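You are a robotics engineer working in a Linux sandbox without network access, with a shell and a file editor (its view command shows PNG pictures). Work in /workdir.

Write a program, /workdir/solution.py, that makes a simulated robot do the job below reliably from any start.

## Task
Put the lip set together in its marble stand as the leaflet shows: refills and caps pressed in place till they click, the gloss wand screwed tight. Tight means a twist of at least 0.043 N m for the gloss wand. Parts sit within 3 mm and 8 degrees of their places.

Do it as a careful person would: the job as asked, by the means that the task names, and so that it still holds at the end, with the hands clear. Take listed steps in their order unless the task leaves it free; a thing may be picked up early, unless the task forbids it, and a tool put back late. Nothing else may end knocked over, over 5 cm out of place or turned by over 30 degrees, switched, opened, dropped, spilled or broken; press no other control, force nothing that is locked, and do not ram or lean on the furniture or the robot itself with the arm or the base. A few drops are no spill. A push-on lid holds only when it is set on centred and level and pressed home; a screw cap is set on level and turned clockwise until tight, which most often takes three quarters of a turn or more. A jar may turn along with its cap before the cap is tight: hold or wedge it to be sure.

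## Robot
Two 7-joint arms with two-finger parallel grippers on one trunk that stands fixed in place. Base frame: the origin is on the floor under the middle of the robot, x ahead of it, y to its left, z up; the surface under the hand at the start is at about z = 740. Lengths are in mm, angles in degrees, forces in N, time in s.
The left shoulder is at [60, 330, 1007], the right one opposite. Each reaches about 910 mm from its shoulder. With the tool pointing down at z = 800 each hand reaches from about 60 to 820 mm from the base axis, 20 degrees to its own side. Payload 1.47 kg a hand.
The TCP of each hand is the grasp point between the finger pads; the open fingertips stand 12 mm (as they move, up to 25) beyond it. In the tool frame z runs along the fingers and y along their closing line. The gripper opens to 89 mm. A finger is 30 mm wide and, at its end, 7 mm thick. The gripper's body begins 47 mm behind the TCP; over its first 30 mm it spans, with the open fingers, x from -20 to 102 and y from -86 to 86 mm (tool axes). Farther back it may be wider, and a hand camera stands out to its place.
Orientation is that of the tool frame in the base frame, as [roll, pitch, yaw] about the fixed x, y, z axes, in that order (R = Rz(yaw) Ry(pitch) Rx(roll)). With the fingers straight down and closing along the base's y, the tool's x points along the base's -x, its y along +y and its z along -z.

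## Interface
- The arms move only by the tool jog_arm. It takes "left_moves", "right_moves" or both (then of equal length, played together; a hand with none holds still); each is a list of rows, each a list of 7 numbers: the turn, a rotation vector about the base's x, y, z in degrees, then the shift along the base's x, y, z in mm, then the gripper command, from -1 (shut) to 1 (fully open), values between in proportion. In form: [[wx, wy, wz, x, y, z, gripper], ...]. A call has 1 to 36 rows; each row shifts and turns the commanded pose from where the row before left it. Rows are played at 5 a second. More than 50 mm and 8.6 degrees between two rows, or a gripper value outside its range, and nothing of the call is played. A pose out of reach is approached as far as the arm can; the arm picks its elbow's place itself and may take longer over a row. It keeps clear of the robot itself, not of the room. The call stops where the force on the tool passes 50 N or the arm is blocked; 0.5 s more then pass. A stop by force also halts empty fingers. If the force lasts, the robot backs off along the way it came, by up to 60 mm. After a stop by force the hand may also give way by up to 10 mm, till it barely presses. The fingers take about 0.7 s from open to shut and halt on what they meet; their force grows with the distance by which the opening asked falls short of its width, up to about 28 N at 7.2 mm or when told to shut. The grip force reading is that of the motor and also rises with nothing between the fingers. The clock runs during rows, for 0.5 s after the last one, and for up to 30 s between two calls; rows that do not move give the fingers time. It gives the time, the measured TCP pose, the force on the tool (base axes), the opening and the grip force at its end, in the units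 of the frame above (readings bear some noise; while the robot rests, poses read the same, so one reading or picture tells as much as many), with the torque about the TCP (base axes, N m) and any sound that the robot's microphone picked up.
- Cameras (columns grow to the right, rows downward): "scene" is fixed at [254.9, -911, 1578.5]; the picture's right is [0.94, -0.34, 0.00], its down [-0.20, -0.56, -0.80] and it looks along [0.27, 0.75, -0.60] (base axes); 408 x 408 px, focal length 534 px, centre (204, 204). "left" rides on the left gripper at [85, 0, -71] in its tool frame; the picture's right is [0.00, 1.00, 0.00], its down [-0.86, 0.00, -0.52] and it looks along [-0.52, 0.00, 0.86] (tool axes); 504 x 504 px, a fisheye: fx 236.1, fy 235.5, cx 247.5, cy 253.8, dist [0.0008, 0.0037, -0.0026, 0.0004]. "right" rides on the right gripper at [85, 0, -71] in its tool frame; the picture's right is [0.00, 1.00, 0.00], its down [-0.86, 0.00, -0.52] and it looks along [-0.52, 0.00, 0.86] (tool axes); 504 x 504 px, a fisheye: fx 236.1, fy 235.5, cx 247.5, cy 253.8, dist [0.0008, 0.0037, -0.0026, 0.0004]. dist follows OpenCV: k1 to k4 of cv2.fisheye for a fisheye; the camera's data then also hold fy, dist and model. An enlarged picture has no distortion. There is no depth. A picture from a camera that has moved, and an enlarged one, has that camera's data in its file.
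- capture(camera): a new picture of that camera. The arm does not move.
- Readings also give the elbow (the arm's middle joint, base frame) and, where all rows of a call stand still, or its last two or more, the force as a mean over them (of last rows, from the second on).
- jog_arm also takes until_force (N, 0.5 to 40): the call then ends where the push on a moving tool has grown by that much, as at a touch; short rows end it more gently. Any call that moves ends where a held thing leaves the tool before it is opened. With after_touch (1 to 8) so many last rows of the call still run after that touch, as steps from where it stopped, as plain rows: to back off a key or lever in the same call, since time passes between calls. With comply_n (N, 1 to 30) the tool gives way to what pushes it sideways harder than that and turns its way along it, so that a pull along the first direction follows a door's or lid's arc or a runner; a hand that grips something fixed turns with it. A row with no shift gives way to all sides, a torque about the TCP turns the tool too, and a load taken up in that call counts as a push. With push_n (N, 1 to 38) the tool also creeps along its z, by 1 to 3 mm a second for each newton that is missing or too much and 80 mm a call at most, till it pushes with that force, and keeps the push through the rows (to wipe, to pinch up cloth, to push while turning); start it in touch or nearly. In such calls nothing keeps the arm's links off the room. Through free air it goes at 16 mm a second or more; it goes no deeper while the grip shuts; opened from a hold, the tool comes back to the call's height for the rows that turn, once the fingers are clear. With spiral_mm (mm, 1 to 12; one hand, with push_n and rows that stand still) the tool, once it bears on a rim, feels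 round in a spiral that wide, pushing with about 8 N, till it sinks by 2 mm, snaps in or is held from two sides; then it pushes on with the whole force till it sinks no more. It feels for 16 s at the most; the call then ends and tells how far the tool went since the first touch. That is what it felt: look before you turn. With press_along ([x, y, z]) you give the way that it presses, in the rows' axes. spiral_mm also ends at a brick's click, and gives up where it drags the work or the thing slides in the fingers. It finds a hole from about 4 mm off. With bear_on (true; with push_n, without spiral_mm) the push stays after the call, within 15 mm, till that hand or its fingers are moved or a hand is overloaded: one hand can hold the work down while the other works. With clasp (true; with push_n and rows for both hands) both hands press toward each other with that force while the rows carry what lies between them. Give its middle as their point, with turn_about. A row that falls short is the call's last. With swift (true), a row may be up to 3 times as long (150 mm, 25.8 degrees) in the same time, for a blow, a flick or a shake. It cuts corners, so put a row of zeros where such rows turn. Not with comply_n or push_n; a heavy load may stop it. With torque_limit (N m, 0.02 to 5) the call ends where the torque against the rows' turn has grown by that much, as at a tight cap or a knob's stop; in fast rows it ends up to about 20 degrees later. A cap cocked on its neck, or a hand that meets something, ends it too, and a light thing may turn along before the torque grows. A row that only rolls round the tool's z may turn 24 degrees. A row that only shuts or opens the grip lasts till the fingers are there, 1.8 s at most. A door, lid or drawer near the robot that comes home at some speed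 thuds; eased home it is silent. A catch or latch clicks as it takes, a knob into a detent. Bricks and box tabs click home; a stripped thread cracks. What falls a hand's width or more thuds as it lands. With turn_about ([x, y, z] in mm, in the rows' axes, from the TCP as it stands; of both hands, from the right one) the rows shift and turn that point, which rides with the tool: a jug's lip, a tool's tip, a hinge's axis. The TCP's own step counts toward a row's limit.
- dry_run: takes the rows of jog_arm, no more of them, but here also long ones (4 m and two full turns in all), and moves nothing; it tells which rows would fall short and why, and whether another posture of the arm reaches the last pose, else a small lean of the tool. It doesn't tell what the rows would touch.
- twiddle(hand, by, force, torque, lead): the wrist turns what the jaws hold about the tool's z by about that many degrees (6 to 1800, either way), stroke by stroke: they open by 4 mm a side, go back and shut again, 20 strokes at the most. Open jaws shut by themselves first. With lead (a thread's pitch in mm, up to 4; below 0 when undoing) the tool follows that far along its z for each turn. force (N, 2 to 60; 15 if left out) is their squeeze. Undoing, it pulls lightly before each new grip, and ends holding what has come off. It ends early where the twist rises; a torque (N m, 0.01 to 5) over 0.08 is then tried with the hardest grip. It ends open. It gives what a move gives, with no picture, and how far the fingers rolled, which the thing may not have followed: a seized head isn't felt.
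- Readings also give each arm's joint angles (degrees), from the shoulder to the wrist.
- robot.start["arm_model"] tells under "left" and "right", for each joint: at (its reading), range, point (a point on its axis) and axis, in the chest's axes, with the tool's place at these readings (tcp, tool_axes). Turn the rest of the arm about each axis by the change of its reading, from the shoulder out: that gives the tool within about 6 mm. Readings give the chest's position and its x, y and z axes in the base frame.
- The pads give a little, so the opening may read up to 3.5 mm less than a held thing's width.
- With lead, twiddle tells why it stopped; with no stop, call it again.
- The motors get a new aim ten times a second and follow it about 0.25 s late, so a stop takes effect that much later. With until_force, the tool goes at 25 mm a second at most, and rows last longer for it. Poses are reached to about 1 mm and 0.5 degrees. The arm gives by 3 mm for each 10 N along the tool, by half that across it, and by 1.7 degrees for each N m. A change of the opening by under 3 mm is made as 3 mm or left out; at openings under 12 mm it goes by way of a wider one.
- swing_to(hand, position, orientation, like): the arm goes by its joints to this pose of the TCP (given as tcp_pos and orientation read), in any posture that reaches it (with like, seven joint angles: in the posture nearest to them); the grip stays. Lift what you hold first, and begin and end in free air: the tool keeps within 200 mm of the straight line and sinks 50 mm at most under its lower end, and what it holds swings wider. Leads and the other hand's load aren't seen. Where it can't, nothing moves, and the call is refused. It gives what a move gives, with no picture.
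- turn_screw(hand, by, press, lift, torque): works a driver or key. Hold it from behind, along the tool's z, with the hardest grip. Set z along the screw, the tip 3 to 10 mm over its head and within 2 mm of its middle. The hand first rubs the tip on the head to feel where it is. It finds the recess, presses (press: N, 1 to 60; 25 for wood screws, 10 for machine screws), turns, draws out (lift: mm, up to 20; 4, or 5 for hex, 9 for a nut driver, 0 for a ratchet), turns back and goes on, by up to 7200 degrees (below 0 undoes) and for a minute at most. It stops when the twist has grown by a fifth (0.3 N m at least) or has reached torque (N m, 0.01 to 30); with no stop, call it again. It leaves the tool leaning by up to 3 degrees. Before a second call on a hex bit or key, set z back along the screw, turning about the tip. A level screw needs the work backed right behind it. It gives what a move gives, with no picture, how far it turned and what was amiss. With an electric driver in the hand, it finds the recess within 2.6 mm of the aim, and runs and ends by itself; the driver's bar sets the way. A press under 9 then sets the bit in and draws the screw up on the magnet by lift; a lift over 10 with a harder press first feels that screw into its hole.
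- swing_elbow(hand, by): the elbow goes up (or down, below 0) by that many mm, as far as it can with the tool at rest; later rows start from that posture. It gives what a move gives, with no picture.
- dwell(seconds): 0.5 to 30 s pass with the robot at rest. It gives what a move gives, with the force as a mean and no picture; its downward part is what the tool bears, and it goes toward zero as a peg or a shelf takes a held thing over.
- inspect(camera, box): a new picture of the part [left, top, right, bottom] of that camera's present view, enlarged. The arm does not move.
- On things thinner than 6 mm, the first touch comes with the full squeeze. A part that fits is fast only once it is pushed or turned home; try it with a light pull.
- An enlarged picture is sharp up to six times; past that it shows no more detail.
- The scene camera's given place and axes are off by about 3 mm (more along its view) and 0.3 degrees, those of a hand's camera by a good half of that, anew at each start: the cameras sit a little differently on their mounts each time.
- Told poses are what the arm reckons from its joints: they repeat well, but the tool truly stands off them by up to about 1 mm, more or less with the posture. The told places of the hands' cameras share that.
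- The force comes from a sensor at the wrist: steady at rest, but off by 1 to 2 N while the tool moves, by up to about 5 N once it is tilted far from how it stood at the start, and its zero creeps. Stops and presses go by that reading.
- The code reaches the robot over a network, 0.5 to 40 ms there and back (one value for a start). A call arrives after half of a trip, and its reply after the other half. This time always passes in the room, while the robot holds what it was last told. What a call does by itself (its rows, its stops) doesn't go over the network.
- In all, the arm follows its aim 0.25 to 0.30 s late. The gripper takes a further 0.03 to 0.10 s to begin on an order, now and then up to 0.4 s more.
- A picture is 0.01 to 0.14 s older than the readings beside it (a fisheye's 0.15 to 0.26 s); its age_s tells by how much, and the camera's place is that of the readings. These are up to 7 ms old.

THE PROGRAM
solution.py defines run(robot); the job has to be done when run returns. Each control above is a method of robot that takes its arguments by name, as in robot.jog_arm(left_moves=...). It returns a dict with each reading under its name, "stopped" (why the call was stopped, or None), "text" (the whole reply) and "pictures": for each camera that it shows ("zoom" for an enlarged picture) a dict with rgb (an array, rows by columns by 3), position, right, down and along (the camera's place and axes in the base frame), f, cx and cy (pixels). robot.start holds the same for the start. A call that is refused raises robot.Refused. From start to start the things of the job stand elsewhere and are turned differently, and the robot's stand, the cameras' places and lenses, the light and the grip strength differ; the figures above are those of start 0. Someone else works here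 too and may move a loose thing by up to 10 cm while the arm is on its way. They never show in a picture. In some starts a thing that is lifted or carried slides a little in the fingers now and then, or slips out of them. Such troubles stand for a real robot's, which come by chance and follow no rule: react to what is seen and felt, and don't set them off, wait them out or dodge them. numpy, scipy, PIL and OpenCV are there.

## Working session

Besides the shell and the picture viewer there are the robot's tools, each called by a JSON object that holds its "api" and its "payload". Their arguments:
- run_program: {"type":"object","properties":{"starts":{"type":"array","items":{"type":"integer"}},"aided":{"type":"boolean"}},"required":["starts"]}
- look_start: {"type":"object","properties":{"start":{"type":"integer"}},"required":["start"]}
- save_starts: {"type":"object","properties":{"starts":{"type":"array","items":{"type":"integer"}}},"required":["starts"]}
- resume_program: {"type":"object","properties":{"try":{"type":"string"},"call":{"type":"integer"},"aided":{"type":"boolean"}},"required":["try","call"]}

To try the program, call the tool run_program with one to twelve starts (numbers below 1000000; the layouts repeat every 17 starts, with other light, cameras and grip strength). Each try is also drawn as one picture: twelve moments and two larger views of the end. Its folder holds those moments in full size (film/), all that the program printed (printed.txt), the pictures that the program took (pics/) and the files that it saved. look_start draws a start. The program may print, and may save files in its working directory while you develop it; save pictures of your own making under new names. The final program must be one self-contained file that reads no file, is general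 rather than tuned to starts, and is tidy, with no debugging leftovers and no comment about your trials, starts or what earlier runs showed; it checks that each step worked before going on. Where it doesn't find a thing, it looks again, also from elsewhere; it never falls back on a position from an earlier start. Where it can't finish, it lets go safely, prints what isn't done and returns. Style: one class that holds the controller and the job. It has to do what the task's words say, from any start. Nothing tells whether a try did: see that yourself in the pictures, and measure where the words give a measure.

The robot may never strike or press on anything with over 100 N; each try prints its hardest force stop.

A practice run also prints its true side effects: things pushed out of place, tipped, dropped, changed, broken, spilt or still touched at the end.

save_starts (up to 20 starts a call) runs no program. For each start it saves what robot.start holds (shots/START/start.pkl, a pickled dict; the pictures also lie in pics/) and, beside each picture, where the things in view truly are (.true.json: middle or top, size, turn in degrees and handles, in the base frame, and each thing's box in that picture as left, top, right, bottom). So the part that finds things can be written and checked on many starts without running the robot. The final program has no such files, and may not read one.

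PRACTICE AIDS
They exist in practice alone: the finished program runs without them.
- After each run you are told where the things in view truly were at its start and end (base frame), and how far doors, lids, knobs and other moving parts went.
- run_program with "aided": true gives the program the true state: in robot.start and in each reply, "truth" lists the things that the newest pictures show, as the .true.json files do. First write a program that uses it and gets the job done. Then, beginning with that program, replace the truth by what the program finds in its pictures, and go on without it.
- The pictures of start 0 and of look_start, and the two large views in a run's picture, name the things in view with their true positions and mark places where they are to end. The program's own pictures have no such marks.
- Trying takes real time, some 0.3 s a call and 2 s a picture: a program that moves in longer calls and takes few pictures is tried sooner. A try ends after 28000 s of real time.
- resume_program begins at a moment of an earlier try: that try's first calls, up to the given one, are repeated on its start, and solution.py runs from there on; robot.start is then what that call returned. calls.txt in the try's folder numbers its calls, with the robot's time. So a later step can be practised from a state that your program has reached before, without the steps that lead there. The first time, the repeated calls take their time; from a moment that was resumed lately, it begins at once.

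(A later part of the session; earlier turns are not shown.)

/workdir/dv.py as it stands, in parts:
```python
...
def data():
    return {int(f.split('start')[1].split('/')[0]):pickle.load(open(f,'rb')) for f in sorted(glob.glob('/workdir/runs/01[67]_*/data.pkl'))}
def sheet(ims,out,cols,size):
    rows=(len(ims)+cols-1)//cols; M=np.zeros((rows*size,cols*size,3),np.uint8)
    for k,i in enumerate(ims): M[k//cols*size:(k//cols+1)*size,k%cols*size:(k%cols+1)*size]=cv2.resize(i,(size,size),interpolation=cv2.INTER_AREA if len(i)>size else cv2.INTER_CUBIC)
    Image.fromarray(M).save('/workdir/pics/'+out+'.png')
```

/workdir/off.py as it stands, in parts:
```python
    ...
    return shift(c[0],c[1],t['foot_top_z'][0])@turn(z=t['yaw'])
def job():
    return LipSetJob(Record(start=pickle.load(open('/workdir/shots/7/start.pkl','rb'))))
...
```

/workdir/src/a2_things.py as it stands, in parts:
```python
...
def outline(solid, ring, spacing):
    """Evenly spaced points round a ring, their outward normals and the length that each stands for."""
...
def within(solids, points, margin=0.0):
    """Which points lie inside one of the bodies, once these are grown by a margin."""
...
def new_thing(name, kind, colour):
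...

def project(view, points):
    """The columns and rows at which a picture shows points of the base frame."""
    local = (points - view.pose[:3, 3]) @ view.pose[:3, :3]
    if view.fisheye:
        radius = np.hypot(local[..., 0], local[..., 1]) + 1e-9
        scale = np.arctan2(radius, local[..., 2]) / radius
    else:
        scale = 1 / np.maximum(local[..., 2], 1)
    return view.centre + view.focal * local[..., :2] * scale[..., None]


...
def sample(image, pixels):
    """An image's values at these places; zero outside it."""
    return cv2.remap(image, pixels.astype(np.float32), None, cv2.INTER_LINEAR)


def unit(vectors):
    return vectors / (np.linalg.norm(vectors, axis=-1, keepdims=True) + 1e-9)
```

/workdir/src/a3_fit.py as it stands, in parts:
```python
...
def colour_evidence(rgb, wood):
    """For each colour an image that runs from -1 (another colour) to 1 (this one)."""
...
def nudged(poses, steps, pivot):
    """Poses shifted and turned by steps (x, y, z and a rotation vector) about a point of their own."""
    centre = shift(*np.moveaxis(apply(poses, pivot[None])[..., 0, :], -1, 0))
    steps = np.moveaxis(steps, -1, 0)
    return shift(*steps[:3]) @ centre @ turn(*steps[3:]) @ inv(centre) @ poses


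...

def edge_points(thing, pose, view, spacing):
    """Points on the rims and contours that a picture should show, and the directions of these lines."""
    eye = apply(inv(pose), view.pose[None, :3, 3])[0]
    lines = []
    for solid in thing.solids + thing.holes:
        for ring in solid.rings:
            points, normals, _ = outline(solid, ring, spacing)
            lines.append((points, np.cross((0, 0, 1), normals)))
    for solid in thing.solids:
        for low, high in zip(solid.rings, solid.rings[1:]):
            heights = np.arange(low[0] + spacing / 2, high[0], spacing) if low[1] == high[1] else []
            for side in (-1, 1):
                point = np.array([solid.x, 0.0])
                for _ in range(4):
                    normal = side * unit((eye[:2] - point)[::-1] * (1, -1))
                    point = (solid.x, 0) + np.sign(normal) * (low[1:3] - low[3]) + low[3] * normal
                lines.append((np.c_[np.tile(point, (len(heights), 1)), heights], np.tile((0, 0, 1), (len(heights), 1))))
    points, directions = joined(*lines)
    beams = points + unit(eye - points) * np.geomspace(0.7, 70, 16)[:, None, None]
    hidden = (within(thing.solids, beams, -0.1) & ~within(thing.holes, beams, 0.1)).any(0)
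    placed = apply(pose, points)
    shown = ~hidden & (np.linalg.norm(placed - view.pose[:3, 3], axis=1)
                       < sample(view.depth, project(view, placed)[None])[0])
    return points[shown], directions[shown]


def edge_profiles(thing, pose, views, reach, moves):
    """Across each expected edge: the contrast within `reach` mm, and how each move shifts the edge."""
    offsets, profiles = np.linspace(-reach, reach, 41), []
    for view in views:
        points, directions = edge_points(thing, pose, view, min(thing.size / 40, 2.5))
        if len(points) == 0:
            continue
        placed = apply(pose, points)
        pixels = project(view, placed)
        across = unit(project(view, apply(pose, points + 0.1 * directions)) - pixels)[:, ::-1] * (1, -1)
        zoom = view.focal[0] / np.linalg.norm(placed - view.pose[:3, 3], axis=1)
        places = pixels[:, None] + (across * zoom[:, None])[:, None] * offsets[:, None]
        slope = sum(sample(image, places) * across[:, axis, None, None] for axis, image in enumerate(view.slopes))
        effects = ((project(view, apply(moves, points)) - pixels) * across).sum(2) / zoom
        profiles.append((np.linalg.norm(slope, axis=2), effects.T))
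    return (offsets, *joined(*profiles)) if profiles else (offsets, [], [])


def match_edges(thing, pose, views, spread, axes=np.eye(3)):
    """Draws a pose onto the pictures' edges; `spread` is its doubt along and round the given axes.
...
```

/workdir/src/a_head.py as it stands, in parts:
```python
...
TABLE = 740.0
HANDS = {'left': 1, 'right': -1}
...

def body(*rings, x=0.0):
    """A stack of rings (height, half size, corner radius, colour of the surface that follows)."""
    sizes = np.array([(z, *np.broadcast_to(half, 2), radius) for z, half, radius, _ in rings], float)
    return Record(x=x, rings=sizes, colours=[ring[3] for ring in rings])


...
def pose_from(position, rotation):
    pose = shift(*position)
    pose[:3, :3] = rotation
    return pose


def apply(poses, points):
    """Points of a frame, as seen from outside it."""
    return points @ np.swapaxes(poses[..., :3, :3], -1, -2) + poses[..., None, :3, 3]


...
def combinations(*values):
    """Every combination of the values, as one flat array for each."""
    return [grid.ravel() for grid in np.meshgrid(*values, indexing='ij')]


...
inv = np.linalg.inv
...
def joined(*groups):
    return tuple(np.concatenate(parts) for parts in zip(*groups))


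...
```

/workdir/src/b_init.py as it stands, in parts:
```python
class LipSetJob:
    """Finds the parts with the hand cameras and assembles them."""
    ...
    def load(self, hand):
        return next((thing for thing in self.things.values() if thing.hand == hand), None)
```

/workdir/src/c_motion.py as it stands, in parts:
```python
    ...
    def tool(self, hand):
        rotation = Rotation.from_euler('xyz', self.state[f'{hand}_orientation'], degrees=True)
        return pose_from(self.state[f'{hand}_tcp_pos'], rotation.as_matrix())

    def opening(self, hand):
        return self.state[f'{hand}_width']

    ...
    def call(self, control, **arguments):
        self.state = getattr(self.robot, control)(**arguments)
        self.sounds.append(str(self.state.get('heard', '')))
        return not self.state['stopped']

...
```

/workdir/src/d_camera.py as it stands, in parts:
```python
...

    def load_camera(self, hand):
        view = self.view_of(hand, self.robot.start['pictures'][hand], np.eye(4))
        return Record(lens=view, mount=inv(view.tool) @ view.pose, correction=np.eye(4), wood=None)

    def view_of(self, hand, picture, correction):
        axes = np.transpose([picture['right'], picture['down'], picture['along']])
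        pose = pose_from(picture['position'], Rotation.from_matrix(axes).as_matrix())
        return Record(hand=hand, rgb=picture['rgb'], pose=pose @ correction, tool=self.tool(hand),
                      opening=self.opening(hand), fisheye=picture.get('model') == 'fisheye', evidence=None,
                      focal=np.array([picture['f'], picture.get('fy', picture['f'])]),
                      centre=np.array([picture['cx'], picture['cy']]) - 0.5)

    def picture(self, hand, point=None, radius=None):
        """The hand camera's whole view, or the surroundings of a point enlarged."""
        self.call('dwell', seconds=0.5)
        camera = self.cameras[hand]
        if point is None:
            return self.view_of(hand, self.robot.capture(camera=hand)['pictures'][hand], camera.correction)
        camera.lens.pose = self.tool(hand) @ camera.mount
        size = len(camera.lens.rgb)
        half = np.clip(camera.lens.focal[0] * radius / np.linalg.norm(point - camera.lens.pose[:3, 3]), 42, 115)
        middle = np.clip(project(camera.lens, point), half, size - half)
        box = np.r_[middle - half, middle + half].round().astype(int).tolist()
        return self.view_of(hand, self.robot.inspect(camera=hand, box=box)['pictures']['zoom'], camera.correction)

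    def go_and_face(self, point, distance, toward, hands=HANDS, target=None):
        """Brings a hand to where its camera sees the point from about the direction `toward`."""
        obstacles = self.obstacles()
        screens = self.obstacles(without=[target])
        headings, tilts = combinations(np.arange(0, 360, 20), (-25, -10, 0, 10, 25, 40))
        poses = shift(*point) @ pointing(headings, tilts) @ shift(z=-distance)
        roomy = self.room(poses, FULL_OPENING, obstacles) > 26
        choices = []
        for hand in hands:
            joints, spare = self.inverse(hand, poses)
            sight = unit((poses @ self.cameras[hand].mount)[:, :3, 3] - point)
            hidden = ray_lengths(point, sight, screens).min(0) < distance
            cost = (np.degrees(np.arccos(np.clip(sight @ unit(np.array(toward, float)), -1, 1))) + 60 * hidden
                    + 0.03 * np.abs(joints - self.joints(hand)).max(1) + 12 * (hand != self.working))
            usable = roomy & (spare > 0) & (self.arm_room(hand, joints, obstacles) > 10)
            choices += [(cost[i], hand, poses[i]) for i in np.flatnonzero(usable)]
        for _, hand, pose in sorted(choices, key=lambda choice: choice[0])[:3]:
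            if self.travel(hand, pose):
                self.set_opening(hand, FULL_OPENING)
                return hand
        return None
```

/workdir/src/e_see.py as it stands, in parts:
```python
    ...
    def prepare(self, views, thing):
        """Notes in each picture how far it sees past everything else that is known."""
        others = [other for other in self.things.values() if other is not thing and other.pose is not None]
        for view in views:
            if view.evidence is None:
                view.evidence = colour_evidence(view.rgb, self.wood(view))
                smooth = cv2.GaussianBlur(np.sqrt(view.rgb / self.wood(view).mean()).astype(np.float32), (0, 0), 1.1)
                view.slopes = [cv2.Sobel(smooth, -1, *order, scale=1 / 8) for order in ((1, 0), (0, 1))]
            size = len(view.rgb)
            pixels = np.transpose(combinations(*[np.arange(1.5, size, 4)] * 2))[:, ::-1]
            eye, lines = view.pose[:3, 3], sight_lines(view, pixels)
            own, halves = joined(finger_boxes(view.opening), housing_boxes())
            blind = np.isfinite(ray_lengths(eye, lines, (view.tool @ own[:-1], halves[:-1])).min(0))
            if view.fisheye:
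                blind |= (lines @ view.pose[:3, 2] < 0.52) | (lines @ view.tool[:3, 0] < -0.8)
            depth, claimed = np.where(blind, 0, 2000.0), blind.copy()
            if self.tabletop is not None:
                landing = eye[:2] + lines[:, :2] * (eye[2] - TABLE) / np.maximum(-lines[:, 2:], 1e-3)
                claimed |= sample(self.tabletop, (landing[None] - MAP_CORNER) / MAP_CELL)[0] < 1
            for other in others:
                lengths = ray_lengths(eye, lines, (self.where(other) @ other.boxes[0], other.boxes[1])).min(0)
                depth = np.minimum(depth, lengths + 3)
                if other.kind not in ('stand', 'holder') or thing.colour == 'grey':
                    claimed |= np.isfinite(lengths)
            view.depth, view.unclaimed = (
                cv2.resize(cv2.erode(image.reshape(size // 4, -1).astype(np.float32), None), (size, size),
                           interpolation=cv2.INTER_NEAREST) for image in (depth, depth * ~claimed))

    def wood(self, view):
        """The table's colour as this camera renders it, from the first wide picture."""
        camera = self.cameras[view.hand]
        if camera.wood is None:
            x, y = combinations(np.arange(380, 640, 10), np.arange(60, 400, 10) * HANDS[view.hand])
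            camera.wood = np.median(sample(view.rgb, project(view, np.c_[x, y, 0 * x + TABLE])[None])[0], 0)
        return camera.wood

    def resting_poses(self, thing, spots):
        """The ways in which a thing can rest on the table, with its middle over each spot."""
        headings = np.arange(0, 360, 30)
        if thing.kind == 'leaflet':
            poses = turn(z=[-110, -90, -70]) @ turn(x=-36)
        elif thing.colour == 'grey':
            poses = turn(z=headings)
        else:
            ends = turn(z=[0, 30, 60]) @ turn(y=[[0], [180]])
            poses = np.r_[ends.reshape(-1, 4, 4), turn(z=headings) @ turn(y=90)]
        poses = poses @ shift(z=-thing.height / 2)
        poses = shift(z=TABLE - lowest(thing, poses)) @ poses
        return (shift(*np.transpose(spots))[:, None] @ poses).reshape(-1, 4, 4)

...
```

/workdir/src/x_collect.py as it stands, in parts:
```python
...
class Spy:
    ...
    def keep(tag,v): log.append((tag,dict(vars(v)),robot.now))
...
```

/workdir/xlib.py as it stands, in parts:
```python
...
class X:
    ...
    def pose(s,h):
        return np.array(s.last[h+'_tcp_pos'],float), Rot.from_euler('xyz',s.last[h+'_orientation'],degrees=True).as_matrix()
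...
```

View /workdir/pics/m1.png

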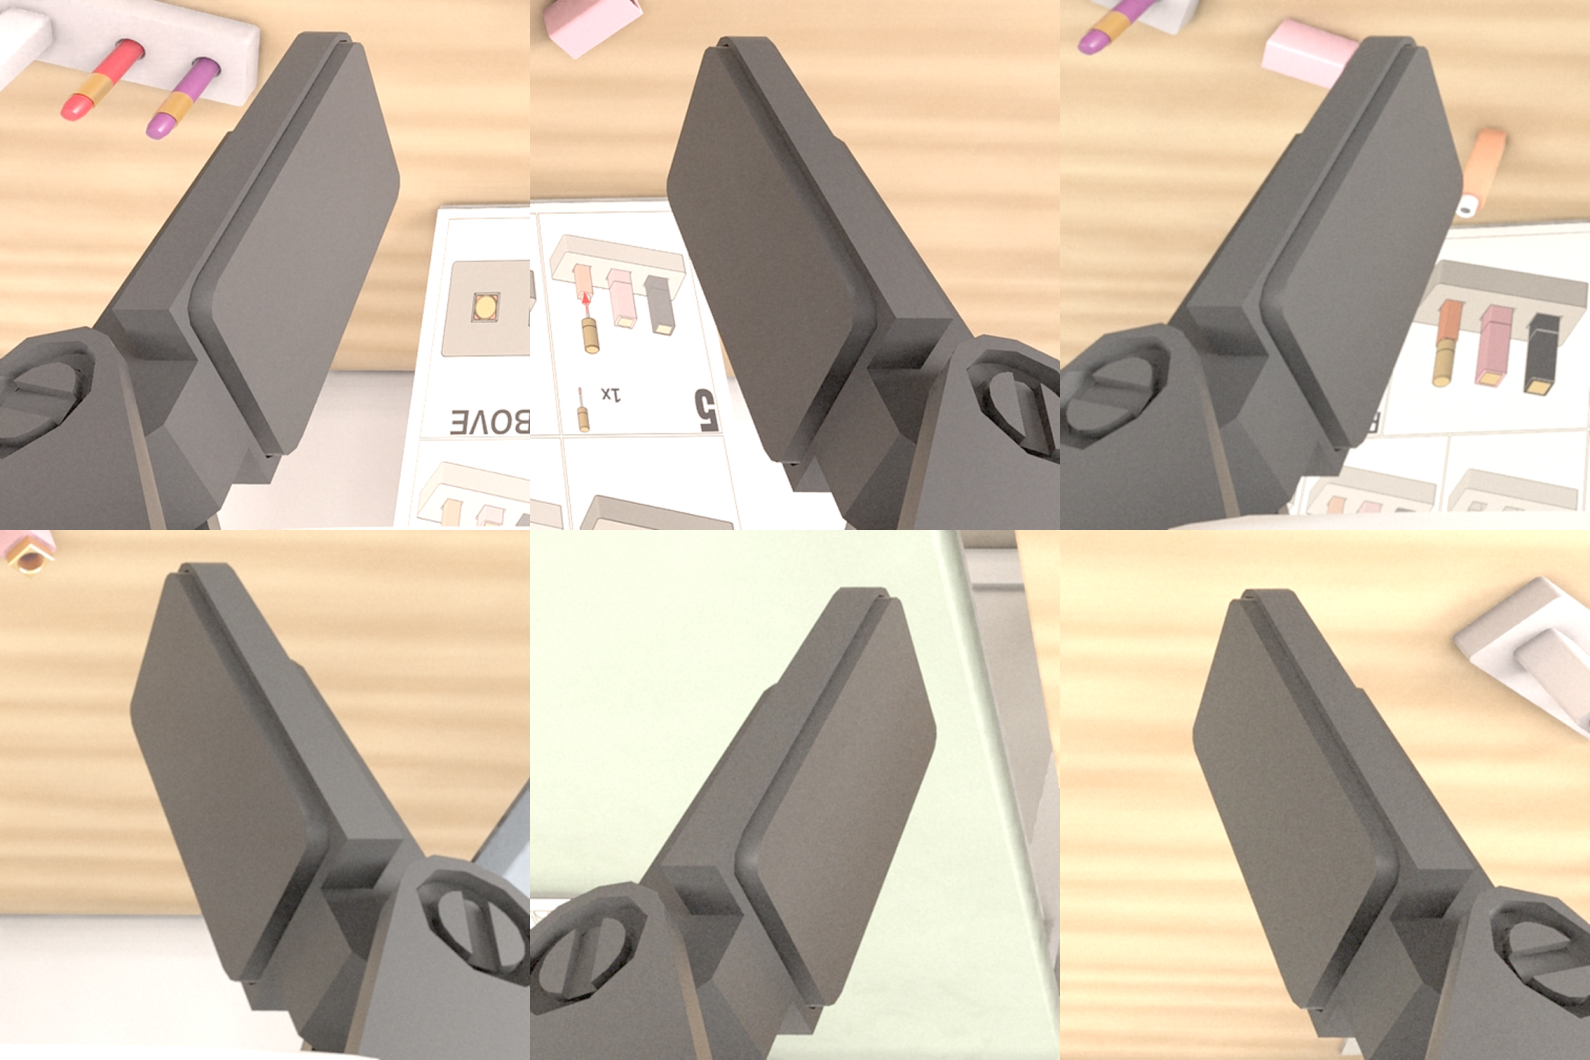

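```bash
cd /workdir/src && python3 - <<'EOF'
s=open('a3_fit.py').read()
old=s[s.index("def edge_points("):s.index("def edge_profiles(")]
new='''def edge_lines(thing, eye):
    """Points on a thing's rims and on its contours as seen from the eye, and the directions of these lines."""
    lines, spacing = [], min(thing.size / 40, 2.5)
    for solid in thing.solids + thing.holes:
        for ring in solid.rings[solid.sharp]:
            points, normals, _ = outline(solid, ring, spacing)
            lines.append((points, np.cross((0, 0, 1), normals)))
    for solid in thing.solids:
        for low, high in zip(solid.rings, solid.rings[1:]):
            heights = np.arange(low[0] + spacing / 2, high[0], spacing) if low[1] == high[1] else []
            for side in (-1, 1):
                point = np.array([solid.x, 0.0])
                for _ in range(4):
                    normal = side * unit((eye[:2] - point)[::-1] * (1, -1))
                    point = (solid.x, 0) + np.sign(normal) * (low[1:3] - low[3]) + low[3] * normal
                points = np.c_[np.tile(point, (len(heights), 1)), heights]
                lines.append((points, 0 * points + (0, 0, 1)))
    return joined(*lines)


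def visible_edges(thing, pose, view):
    eye = apply(inv(pose), view.pose[None, :3, 3])[0]
    points, directions = edge_lines(thing, eye)
    beams = points + unit(eye - points) * np.arange(0.7, 70, 1.5)[:, None, None]
    hidden = (within(thing.solids, beams, -0.1) & ~within(thing.holes, beams, 0.1)).any(0)
    depth = sample(view.depth, project(view, apply(pose, points))[None])[0]
    shown = ~hidden & (np.linalg.norm(points - eye, axis=1) < depth)
    return points[shown], directions[shown]


'''
s=s.replace(old,new).replace("edge_points(thing, pose, view, min(thing.size / 40, 2.5))","visible_edges(thing, pose, view)")
open('a3_fit.py','w').write(s)

s=open('a_head.py').read()
old=s[s.index("def body("):s.index("# Poses")]
new='''def body(*rings, x=0.0, soft=()):
    """A stack of rings: height, half size, corner radius and the colour of the surface that follows.

    The rings numbered in `soft` show no edge in a picture.
    """
    sizes = np.array([(z, *np.broadcast_to(half, 2), radius) for z, half, radius, _ in rings], float)
    return Record(x=x, rings=sizes, colours=[ring[3] for ring in rings],
                  sharp=[number not in soft for number in range(len(rings))])


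def bore(floor, top, half, radius, chamfer, x=0.0):
    """A hole with a chamfered mouth."""
    mouth = radius + chamfer if radius else 0
    return body((floor, half, radius, 'hole'), (top - chamfer, half, radius, 'hole'),
                (top, half + chamfer, mouth, 'hole'), x=x, soft=[0])


def shape_of(kind, c):
    """The solid bodies and the holes of a kind of thing whose main colour is c."""
    return {
        'fingers': ([body((low, (19, 15), 2, c), (low + 2, (19, 15), 2, c), x=-8) for low in (-46.4, 44.4)]
                    + [body((low, (21, 16), 2, c), (low + 5, (21, 16), 2, c), x=-9) for low in (-51.4, 46.4)], []),
        'leaflet': ([body((0, (210, 1), 0, c), (325, (210, 1), 0, c))], []),
        'stand': ([body((0, (85, 36), 4, c), (26, (85, 36), 4, c))],
                  [bore(8, 26, half, 0, 1.5, x) for x, half in ((-52, 12.85), (0, 12.85), (52, 9.35))]),
        'holder': ([body((0, (75, 28), 4, c), (16, (75, 28), 4, c)),
                    body((16, 12, 3, c), (62, 12, 3, c), x=48)],
                   [bore(4, 16, 7.5, 7.5, 1, x) for x in (-52, -8)]),
        'case': ([body((0, 12.5, 2, c), (34, 12.5, 2, c), (34, 9.75, 0, 'gold'), (43, 9.75, 0, 'gold'),
                       (44, 8.75, 0, 'gold'))], [bore(8, 44, 7.35, 7.35, 1)]),
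        'cap': ([body((0, 12.5, 2, c), (48, 12.5, 2, c), (48, 9, 0, 'gold'))],
                [body((0, 10.1, 0, 'hole'), (45, 10.1, 0, 'hole'), soft=[1])]),
        'tube': ([body((0, 9, 2, c), (58, 9, 2, c), (58, 6, 6, 'grey'), (65, 6, 6, 'grey'))],
                 [bore(20, 65, 3.5, 3.5, 1.1)]),
        'refill': ([body((0, 7, 7, c), (38, 7, 7, 'gold'), (53, 7, 7, c), (53, 6, 6, c), (62, 6, 6, c),
                         (67.5, 3.5, 3.5, c), soft=[4, 5])], []),
        'wand': ([body((0, 2, 2, 'orange'), (10, 2, 2, 'grey'), (43, 2, 2, 'gold'), (43, 9.5, 9.5, 'gold'),
                       (80, 9.5, 9.5, 'gold'), (81, 8.5, 8.5, 'gold'))], []),
    }[kind]


'''
s=s.replace(old,new); open('a_head.py','w').write(s)

s=open('e_see.py').read()
old=s[s.index("            if view.evidence is None:"):s.index("            size = len(view.rgb)")]
s=s.replace(old,'')
old=s[s.index("    def wood("):s.index("    def resting_poses(")]
s=s.replace(old,''); open('e_see.py','w').write(s)

s=open('d_camera.py').read()
old=s[s.index("    def load_camera("):s.index("    def go_and_face(")]
new='''    def load_camera(self, hand):
        """Where a camera sits on its hand, and how it renders the table's wood."""
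        view = view_of(self.robot.start['pictures'][hand])
        x, y = combinations(np.arange(380, 640, 10), np.arange(60, 400, 10) * HANDS[hand])
        wood = np.median(sample(view.rgb, project(view, np.c_[x, y, 0 * x + TABLE])[None])[0], 0)
        return Record(lens=view, mount=inv(self.tool(hand)) @ view.pose, correction=np.eye(4), wood=wood)

    def picture(self, hand, point=None, radius=None):
        """The hand camera's whole view, or the surroundings of a point enlarged."""
        self.call('dwell', seconds=0.5)
        camera = self.cameras[hand]
        if point is None:
            return self.develop(hand, view_of(self.robot.capture(camera=hand)['pictures'][hand]))
        camera.lens.pose = self.tool(hand) @ camera.mount
        half = np.clip(camera.lens.focal[0] * radius / np.linalg.norm(point - camera.lens.pose[:3, 3]), 42, 115)
        middle = np.clip(project(camera.lens, point), half, len(camera.lens.rgb) - half)
        box = np.r_[middle - half, middle + half].round().astype(int).tolist()
        return self.develop(hand, view_of(self.robot.inspect(camera=hand, box=box)['pictures']['zoom']))

    def develop(self, hand, view):
        """Adds to a picture what the fits work on: its colours, its slopes and the corrected viewpoint."""
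        camera = self.cameras[hand]
        view.tool, view.opening = view.pose @ inv(camera.mount), self.opening(hand)
        view.pose = view.pose @ camera.correction
        view.evidence = colour_evidence(view.rgb, camera.wood)
        smooth = cv2.GaussianBlur(np.sqrt(view.rgb / camera.wood.mean()).astype(np.float32), (0, 0), 1.1)
        view.slopes = [cv2.Sobel(smooth, -1, *order, scale=1 / 8) for order in ((1, 0), (0, 1))]
        view.depth = np.full(view.rgb.shape[:2], 2000, np.float32)
        return view

'''
s=s.replace(old,new); open('d_camera.py','w').write(s)
s=open('a2_things.py').read()
s=s.replace('''def project(view''','''def view_of(picture):
    axes = np.transpose([picture['right'], picture['down'], picture['along']])
    return Record(rgb=picture['rgb'], pose=pose_from(picture['position'], Rotation.from_matrix(axes).as_matrix()),
                  focal=np.array([picture['f'], picture.get('fy', picture['f'])]),
                  centre=np.array([picture['cx'], picture['cy']]) - 0.5, fisheye=picture.get('model') == 'fisheye')


def project(view''')
open('a2_things.py','w').write(s)

s=open('../off.py').read()
s=s[:s.index("def job():")]+'''def job(d=None):
    j=LipSetJob(Record(start=pickle.load(open('/workdir/shots/7/start.pkl','rb'))))
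    if d:
        for t,v,_ in d['log']:
            if t=='start':
                v=Record(**v); c=j.cameras[v.hand]; c.mount=inv(v.tool)@v.pose
                x, y = combinations(np.arange(380, 640, 10), np.arange(60, 400, 10) * HANDS[v.hand])
                c.wood = np.median(sample(v.rgb, project(v, np.c_[x, y, 0 * x + TABLE])[None])[0], 0)
    return j
def dev(j,v):
    v=Record(**v); o=v.opening; j.develop(v.hand,v); v.opening=o; return v
def views(j,d,tag): return [dev(j,v) for t,v,_ in d['log'] if t==tag]
def mid(th,T): return apply(T,np.array([[0,0,th.height/2]]))[0]
def draw(v,th,T,im=None,col=(0,255,0),sc=1):
    im=cv2.resize(v.rgb,None,fx=sc,fy=sc,interpolation=cv2.INTER_CUBIC) if im is None else im
    p,_=visible_edges(th,T,v)
    for u in (project(v,apply(T,p))+.5)*sc-.5: cv2.circle(im,tuple(int(round(a*16)) for a in u),12,col,-1,cv2.LINE_AA,4)
    return im
FING=pose_from((0,0,0),[[0,1,0],[0,0,1],[1,0,0]])
def fingers(): return {int(f.split('start')[1][:3]):[v for _,v,_ in pickle.load(open(f,'rb'))] for f in sorted(glob.glob('/workdir/runs/018*/fing.pkl'))}
'''
open('../off.py','w').write(s)
EOF
cd ..; cat > dims.py <<'EOF'
# offline: fit shape parameters over many (views, pose) samples, with each sample's pose free within its prior
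from off import *
def make(fn,p,base):
    th=Record(**vars(base)); th.solids,th.holes=fn(*p); return th
def measure(th,T,v,reach):
    eye=apply(inv(T),v.pose[None,:3,3])[0]; P,Dn=edge_lines(th,eye); Q,_=visible_edges(th,T,v)
    keys={tuple(q) for q in Q}; m=np.array([tuple(p) in keys for p in P])
    u=project(v,apply(T,P)); n=unit(project(v,apply(T,P+.1*Dn))-u)[:,::-1]*(1,-1)
    zoom=v.focal[0]/np.linalg.norm(P-eye,axis=1); off=np.linspace(-reach,reach,61)
    pl=u[:,None]+(n*zoom[:,None])[:,None]*off[:,None]
    c=np.linalg.norm(sum(sample(im,pl)*n[:,a,None,None] for a,im in enumerate(v.slopes)),axis=2)
    pk=(c>np.roll(c,1,1))&(c>=np.roll(c,-1,1))&(c>.008); pk[:,[0,-1]]=False
    st=pk*c/(c+.02); k=(st*np.exp(-(off/reach)**2)).argmax(1)
    return eye,P,u,n/zoom[:,None],off[k],st[np.arange(len(k)),k]*m,m
def fit_dims(fn,names,p,base,samples,reaches=(1.2,.9,.7,.6,.5,.5),prior=1.):
    p=np.array(p,float); n=len(p)
    for reach in reaches:
        th=make(fn,p,base); H=np.eye(n)/prior**2; g=np.zeros(n); keep=[]; sup=[]
        alts=[]
        for i in range(n):
            alts.append([(d,make(fn,p+d*np.eye(n)[i],base)) for d in (.004,-.004)])
        for S in samples:
            basis=np.kron(np.eye(2),S.axes.T)*np.array(S.spread)[:,None]; piv=np.array([0,0,th.height/2]); A=[];B=[];r=[];w=[];M=[]
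            for v in S.views:
                eye,P,u,nn,f,ww,m=measure(th,S.pose,v,reach); J=[]
                for al in alts:
                    for d,t2 in al:
                        P2,_=edge_lines(t2,eye)
                        if len(P2)==len(P): J.append(((project(v,apply(S.pose,P2))-u)*nn).sum(1)/d); break
                    else: J.append(0*f)
                A.append(np.transpose(J)); B.append((((project(v,apply(nudged(S.pose,.01*basis,piv),P))-u)*nn).sum(2)/.01).T); r.append(f); w.append(ww); M.append(m)
            A,B,r,w,M=map(np.concatenate,(A,B,r,w,M)); gone=getattr(S,'gone',np.zeros(6))
            W=w/(1+(r/(reach/3))**2)/.4**2; Hb=np.linalg.inv(B.T*W@B+np.eye(6)); C=A.T*W@B; gb=B.T@(W*r)-gone
            H+=A.T*W@A-C@Hb@C.T; g+=A.T@(W*r)-C@Hb@gb; keep.append((S,Hb,C,gb,basis,piv,gone)); sup.append(np.mean(((w>0)&(abs(r)<.2))[M]))
        d=np.linalg.solve(H,g); p+=d
        for S,Hb,C,gb,basis,piv,gone in keep:
            st=Hb@(gb-C.T@d); S.pose=nudged(S.pose,st@basis,piv); S.gone=gone+st
    print('support %.2f'%np.mean(sup),' '.join('%s=%.2f(%.2f)'%a for a in zip(names.split(),p,np.sqrt(np.diag(np.linalg.inv(H))))))
    return p,make(fn,p,base)
EOF
cat > t_fing.py <<'EOF'
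from dims import *
D=data(); F=fingers(); base=new_thing('f','fingers','black'); base.height=0; S=[]
for s in F:
    j=job(D[s])
    for h in HANDS:
        V=[dev(j,v) for v in F[s] if v['hand']==h]
        T,q=match_edges(base,V[0].tool@FING,V,(2.5,2.5,2.5,0,0,0)); S.append(Record(views=V,pose=T,axes=V[0].tool[:3,:3],spread=(1.7,1.7,1.7,.17,.17,.17),s=s,h=h))
        S[-1].gone=np.r_[(inv(V[0].tool)@T)[:3,3]/1.7,0,0,0]
        print(s,h,(inv(V[0].tool)@T)[:3,3],round(q,2))
def fn(tip,top,hx,r,ptip,phx,pr,t1,t2):
    c='black'; a=((tip-top)/2,hx); b=((ptip+30)/2,phx)
    return [body((lo,a,r,c),(lo+t1,a,r,c),x=(tip+top)/2) for lo in(-44.4-t1,44.4)]+[body((lo,b,pr,c),(lo+t2,b,pr,c),x=(ptip-30)/2) for lo in(-44.4-t1-t2,44.4+t1)],[]
p,th=fit_dims(fn,'tip top hx r ptip phx pr t1 t2',(11,-27,15,2,12,16,2,2,5),base,S,reaches=(1.5,1.5,1.2,1,.8,.6,.5,.5,.4,.4))
for a in S: E=inv(a.views[0].tool)@a.pose@inv(FING); print(a.s,a.h,E[:3,3],Rotation.from_matrix(E[:3,:3]).as_rotvec(degrees=True))
ims=[]
for a in (S[0],S[10],S[15]):
    for v in a.views: v.rgb=(255*np.clip(v.rgb/200.,0,1)**.55).astype(np.uint8); ims.append(draw(v,th,a.pose))
sheet(ims,'m1',3,504)
EOF
python3 t_fing.py
```

```text
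102 left [1.74 0.08 0.36] 0.66
102 right [-0.79  0.52 -1.57] 0.71
103 left [ 2.94  0.76 -2.36] 0.68
103 right [ 1.06  0.69 -1.46] 0.62
104 left [ 0.36 -1.31 -0.66] 0.66
104 right [ 1.93 -0.13 -0.82] 0.71
105 left [-0.07 -2.18 -2.23] 0.71
105 right [-0.43 -0.43 -0.63] 0.69
106 left [ 3.25  2.37 -0.87] 0.59
106 right [ 1.18  1.26 -2.14] 0.61
107 left [ 3.08  0.25 -1.18] 0.66
107 right [-0.08 -1.09 -3.55] 0.72
109 left [-0.27  0.99  1.5 ] 0.71
109 right [0.81 0.67 1.26] 0.62
110 left [ 1.34 -1.72 -0.29] 0.67
110 right [-1.05 -1.32  3.72] 0.7
support 0.78 tip=9.90(0.04) top=-27.39(0.03) hx=14.65(0.02) r=2.89(0.08) ptip=9.46(0.16) phx=15.51(0.04) pr=0.59(0.25) t1=2.22(0.02) t2=5.04(0.03)
102 left [1.84 0.12 0.85] [-0.12 -0.    0.08]
102 right [-0.69  0.58 -1.11] [-0.11 -0.05  0.04]
103 left [ 2.93  0.72 -1.87] [ 0.02 -0.09  0.07]
103 right [ 1.17  0.75 -1.06] [-0.06 -0.08  0.08]
104 left [ 0.5 -1.3 -0.2] [ 0.12 -0.02  0.04]
104 right [ 2.05 -0.11 -0.36] [ 0. -0.  0.]
105 left [ 0.02 -2.15 -1.69] [-0.02 -0.06 -0.  ]
105 right [-0.33 -0.38 -0.22] [-0.05 -0.09  0.05]
106 left [ 3.41  2.33 -0.43] [ 0.16 -0.03 -0.12]
106 right [ 1.32  1.26 -1.71] [ 0.08 -0.08 -0.07]
107 left [ 3.19  0.34 -0.74] [-0.17 -0.04  0.19]
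107 right [ 0.02 -1.05 -3.05] [-0.08 -0.07  0.01]
109 left [-0.16  0.96  2.08] [ 0.08 -0.02 -0.08]
109 right [0.92 0.65 1.84] [ 0.06 -0.02 -0.07]
110 left [ 1.42 -1.74  0.21] [ 0.09 -0.1   0.03]
110 right [-0.96 -1.32  4.28] [ 0.02 -0.    0.03]
```

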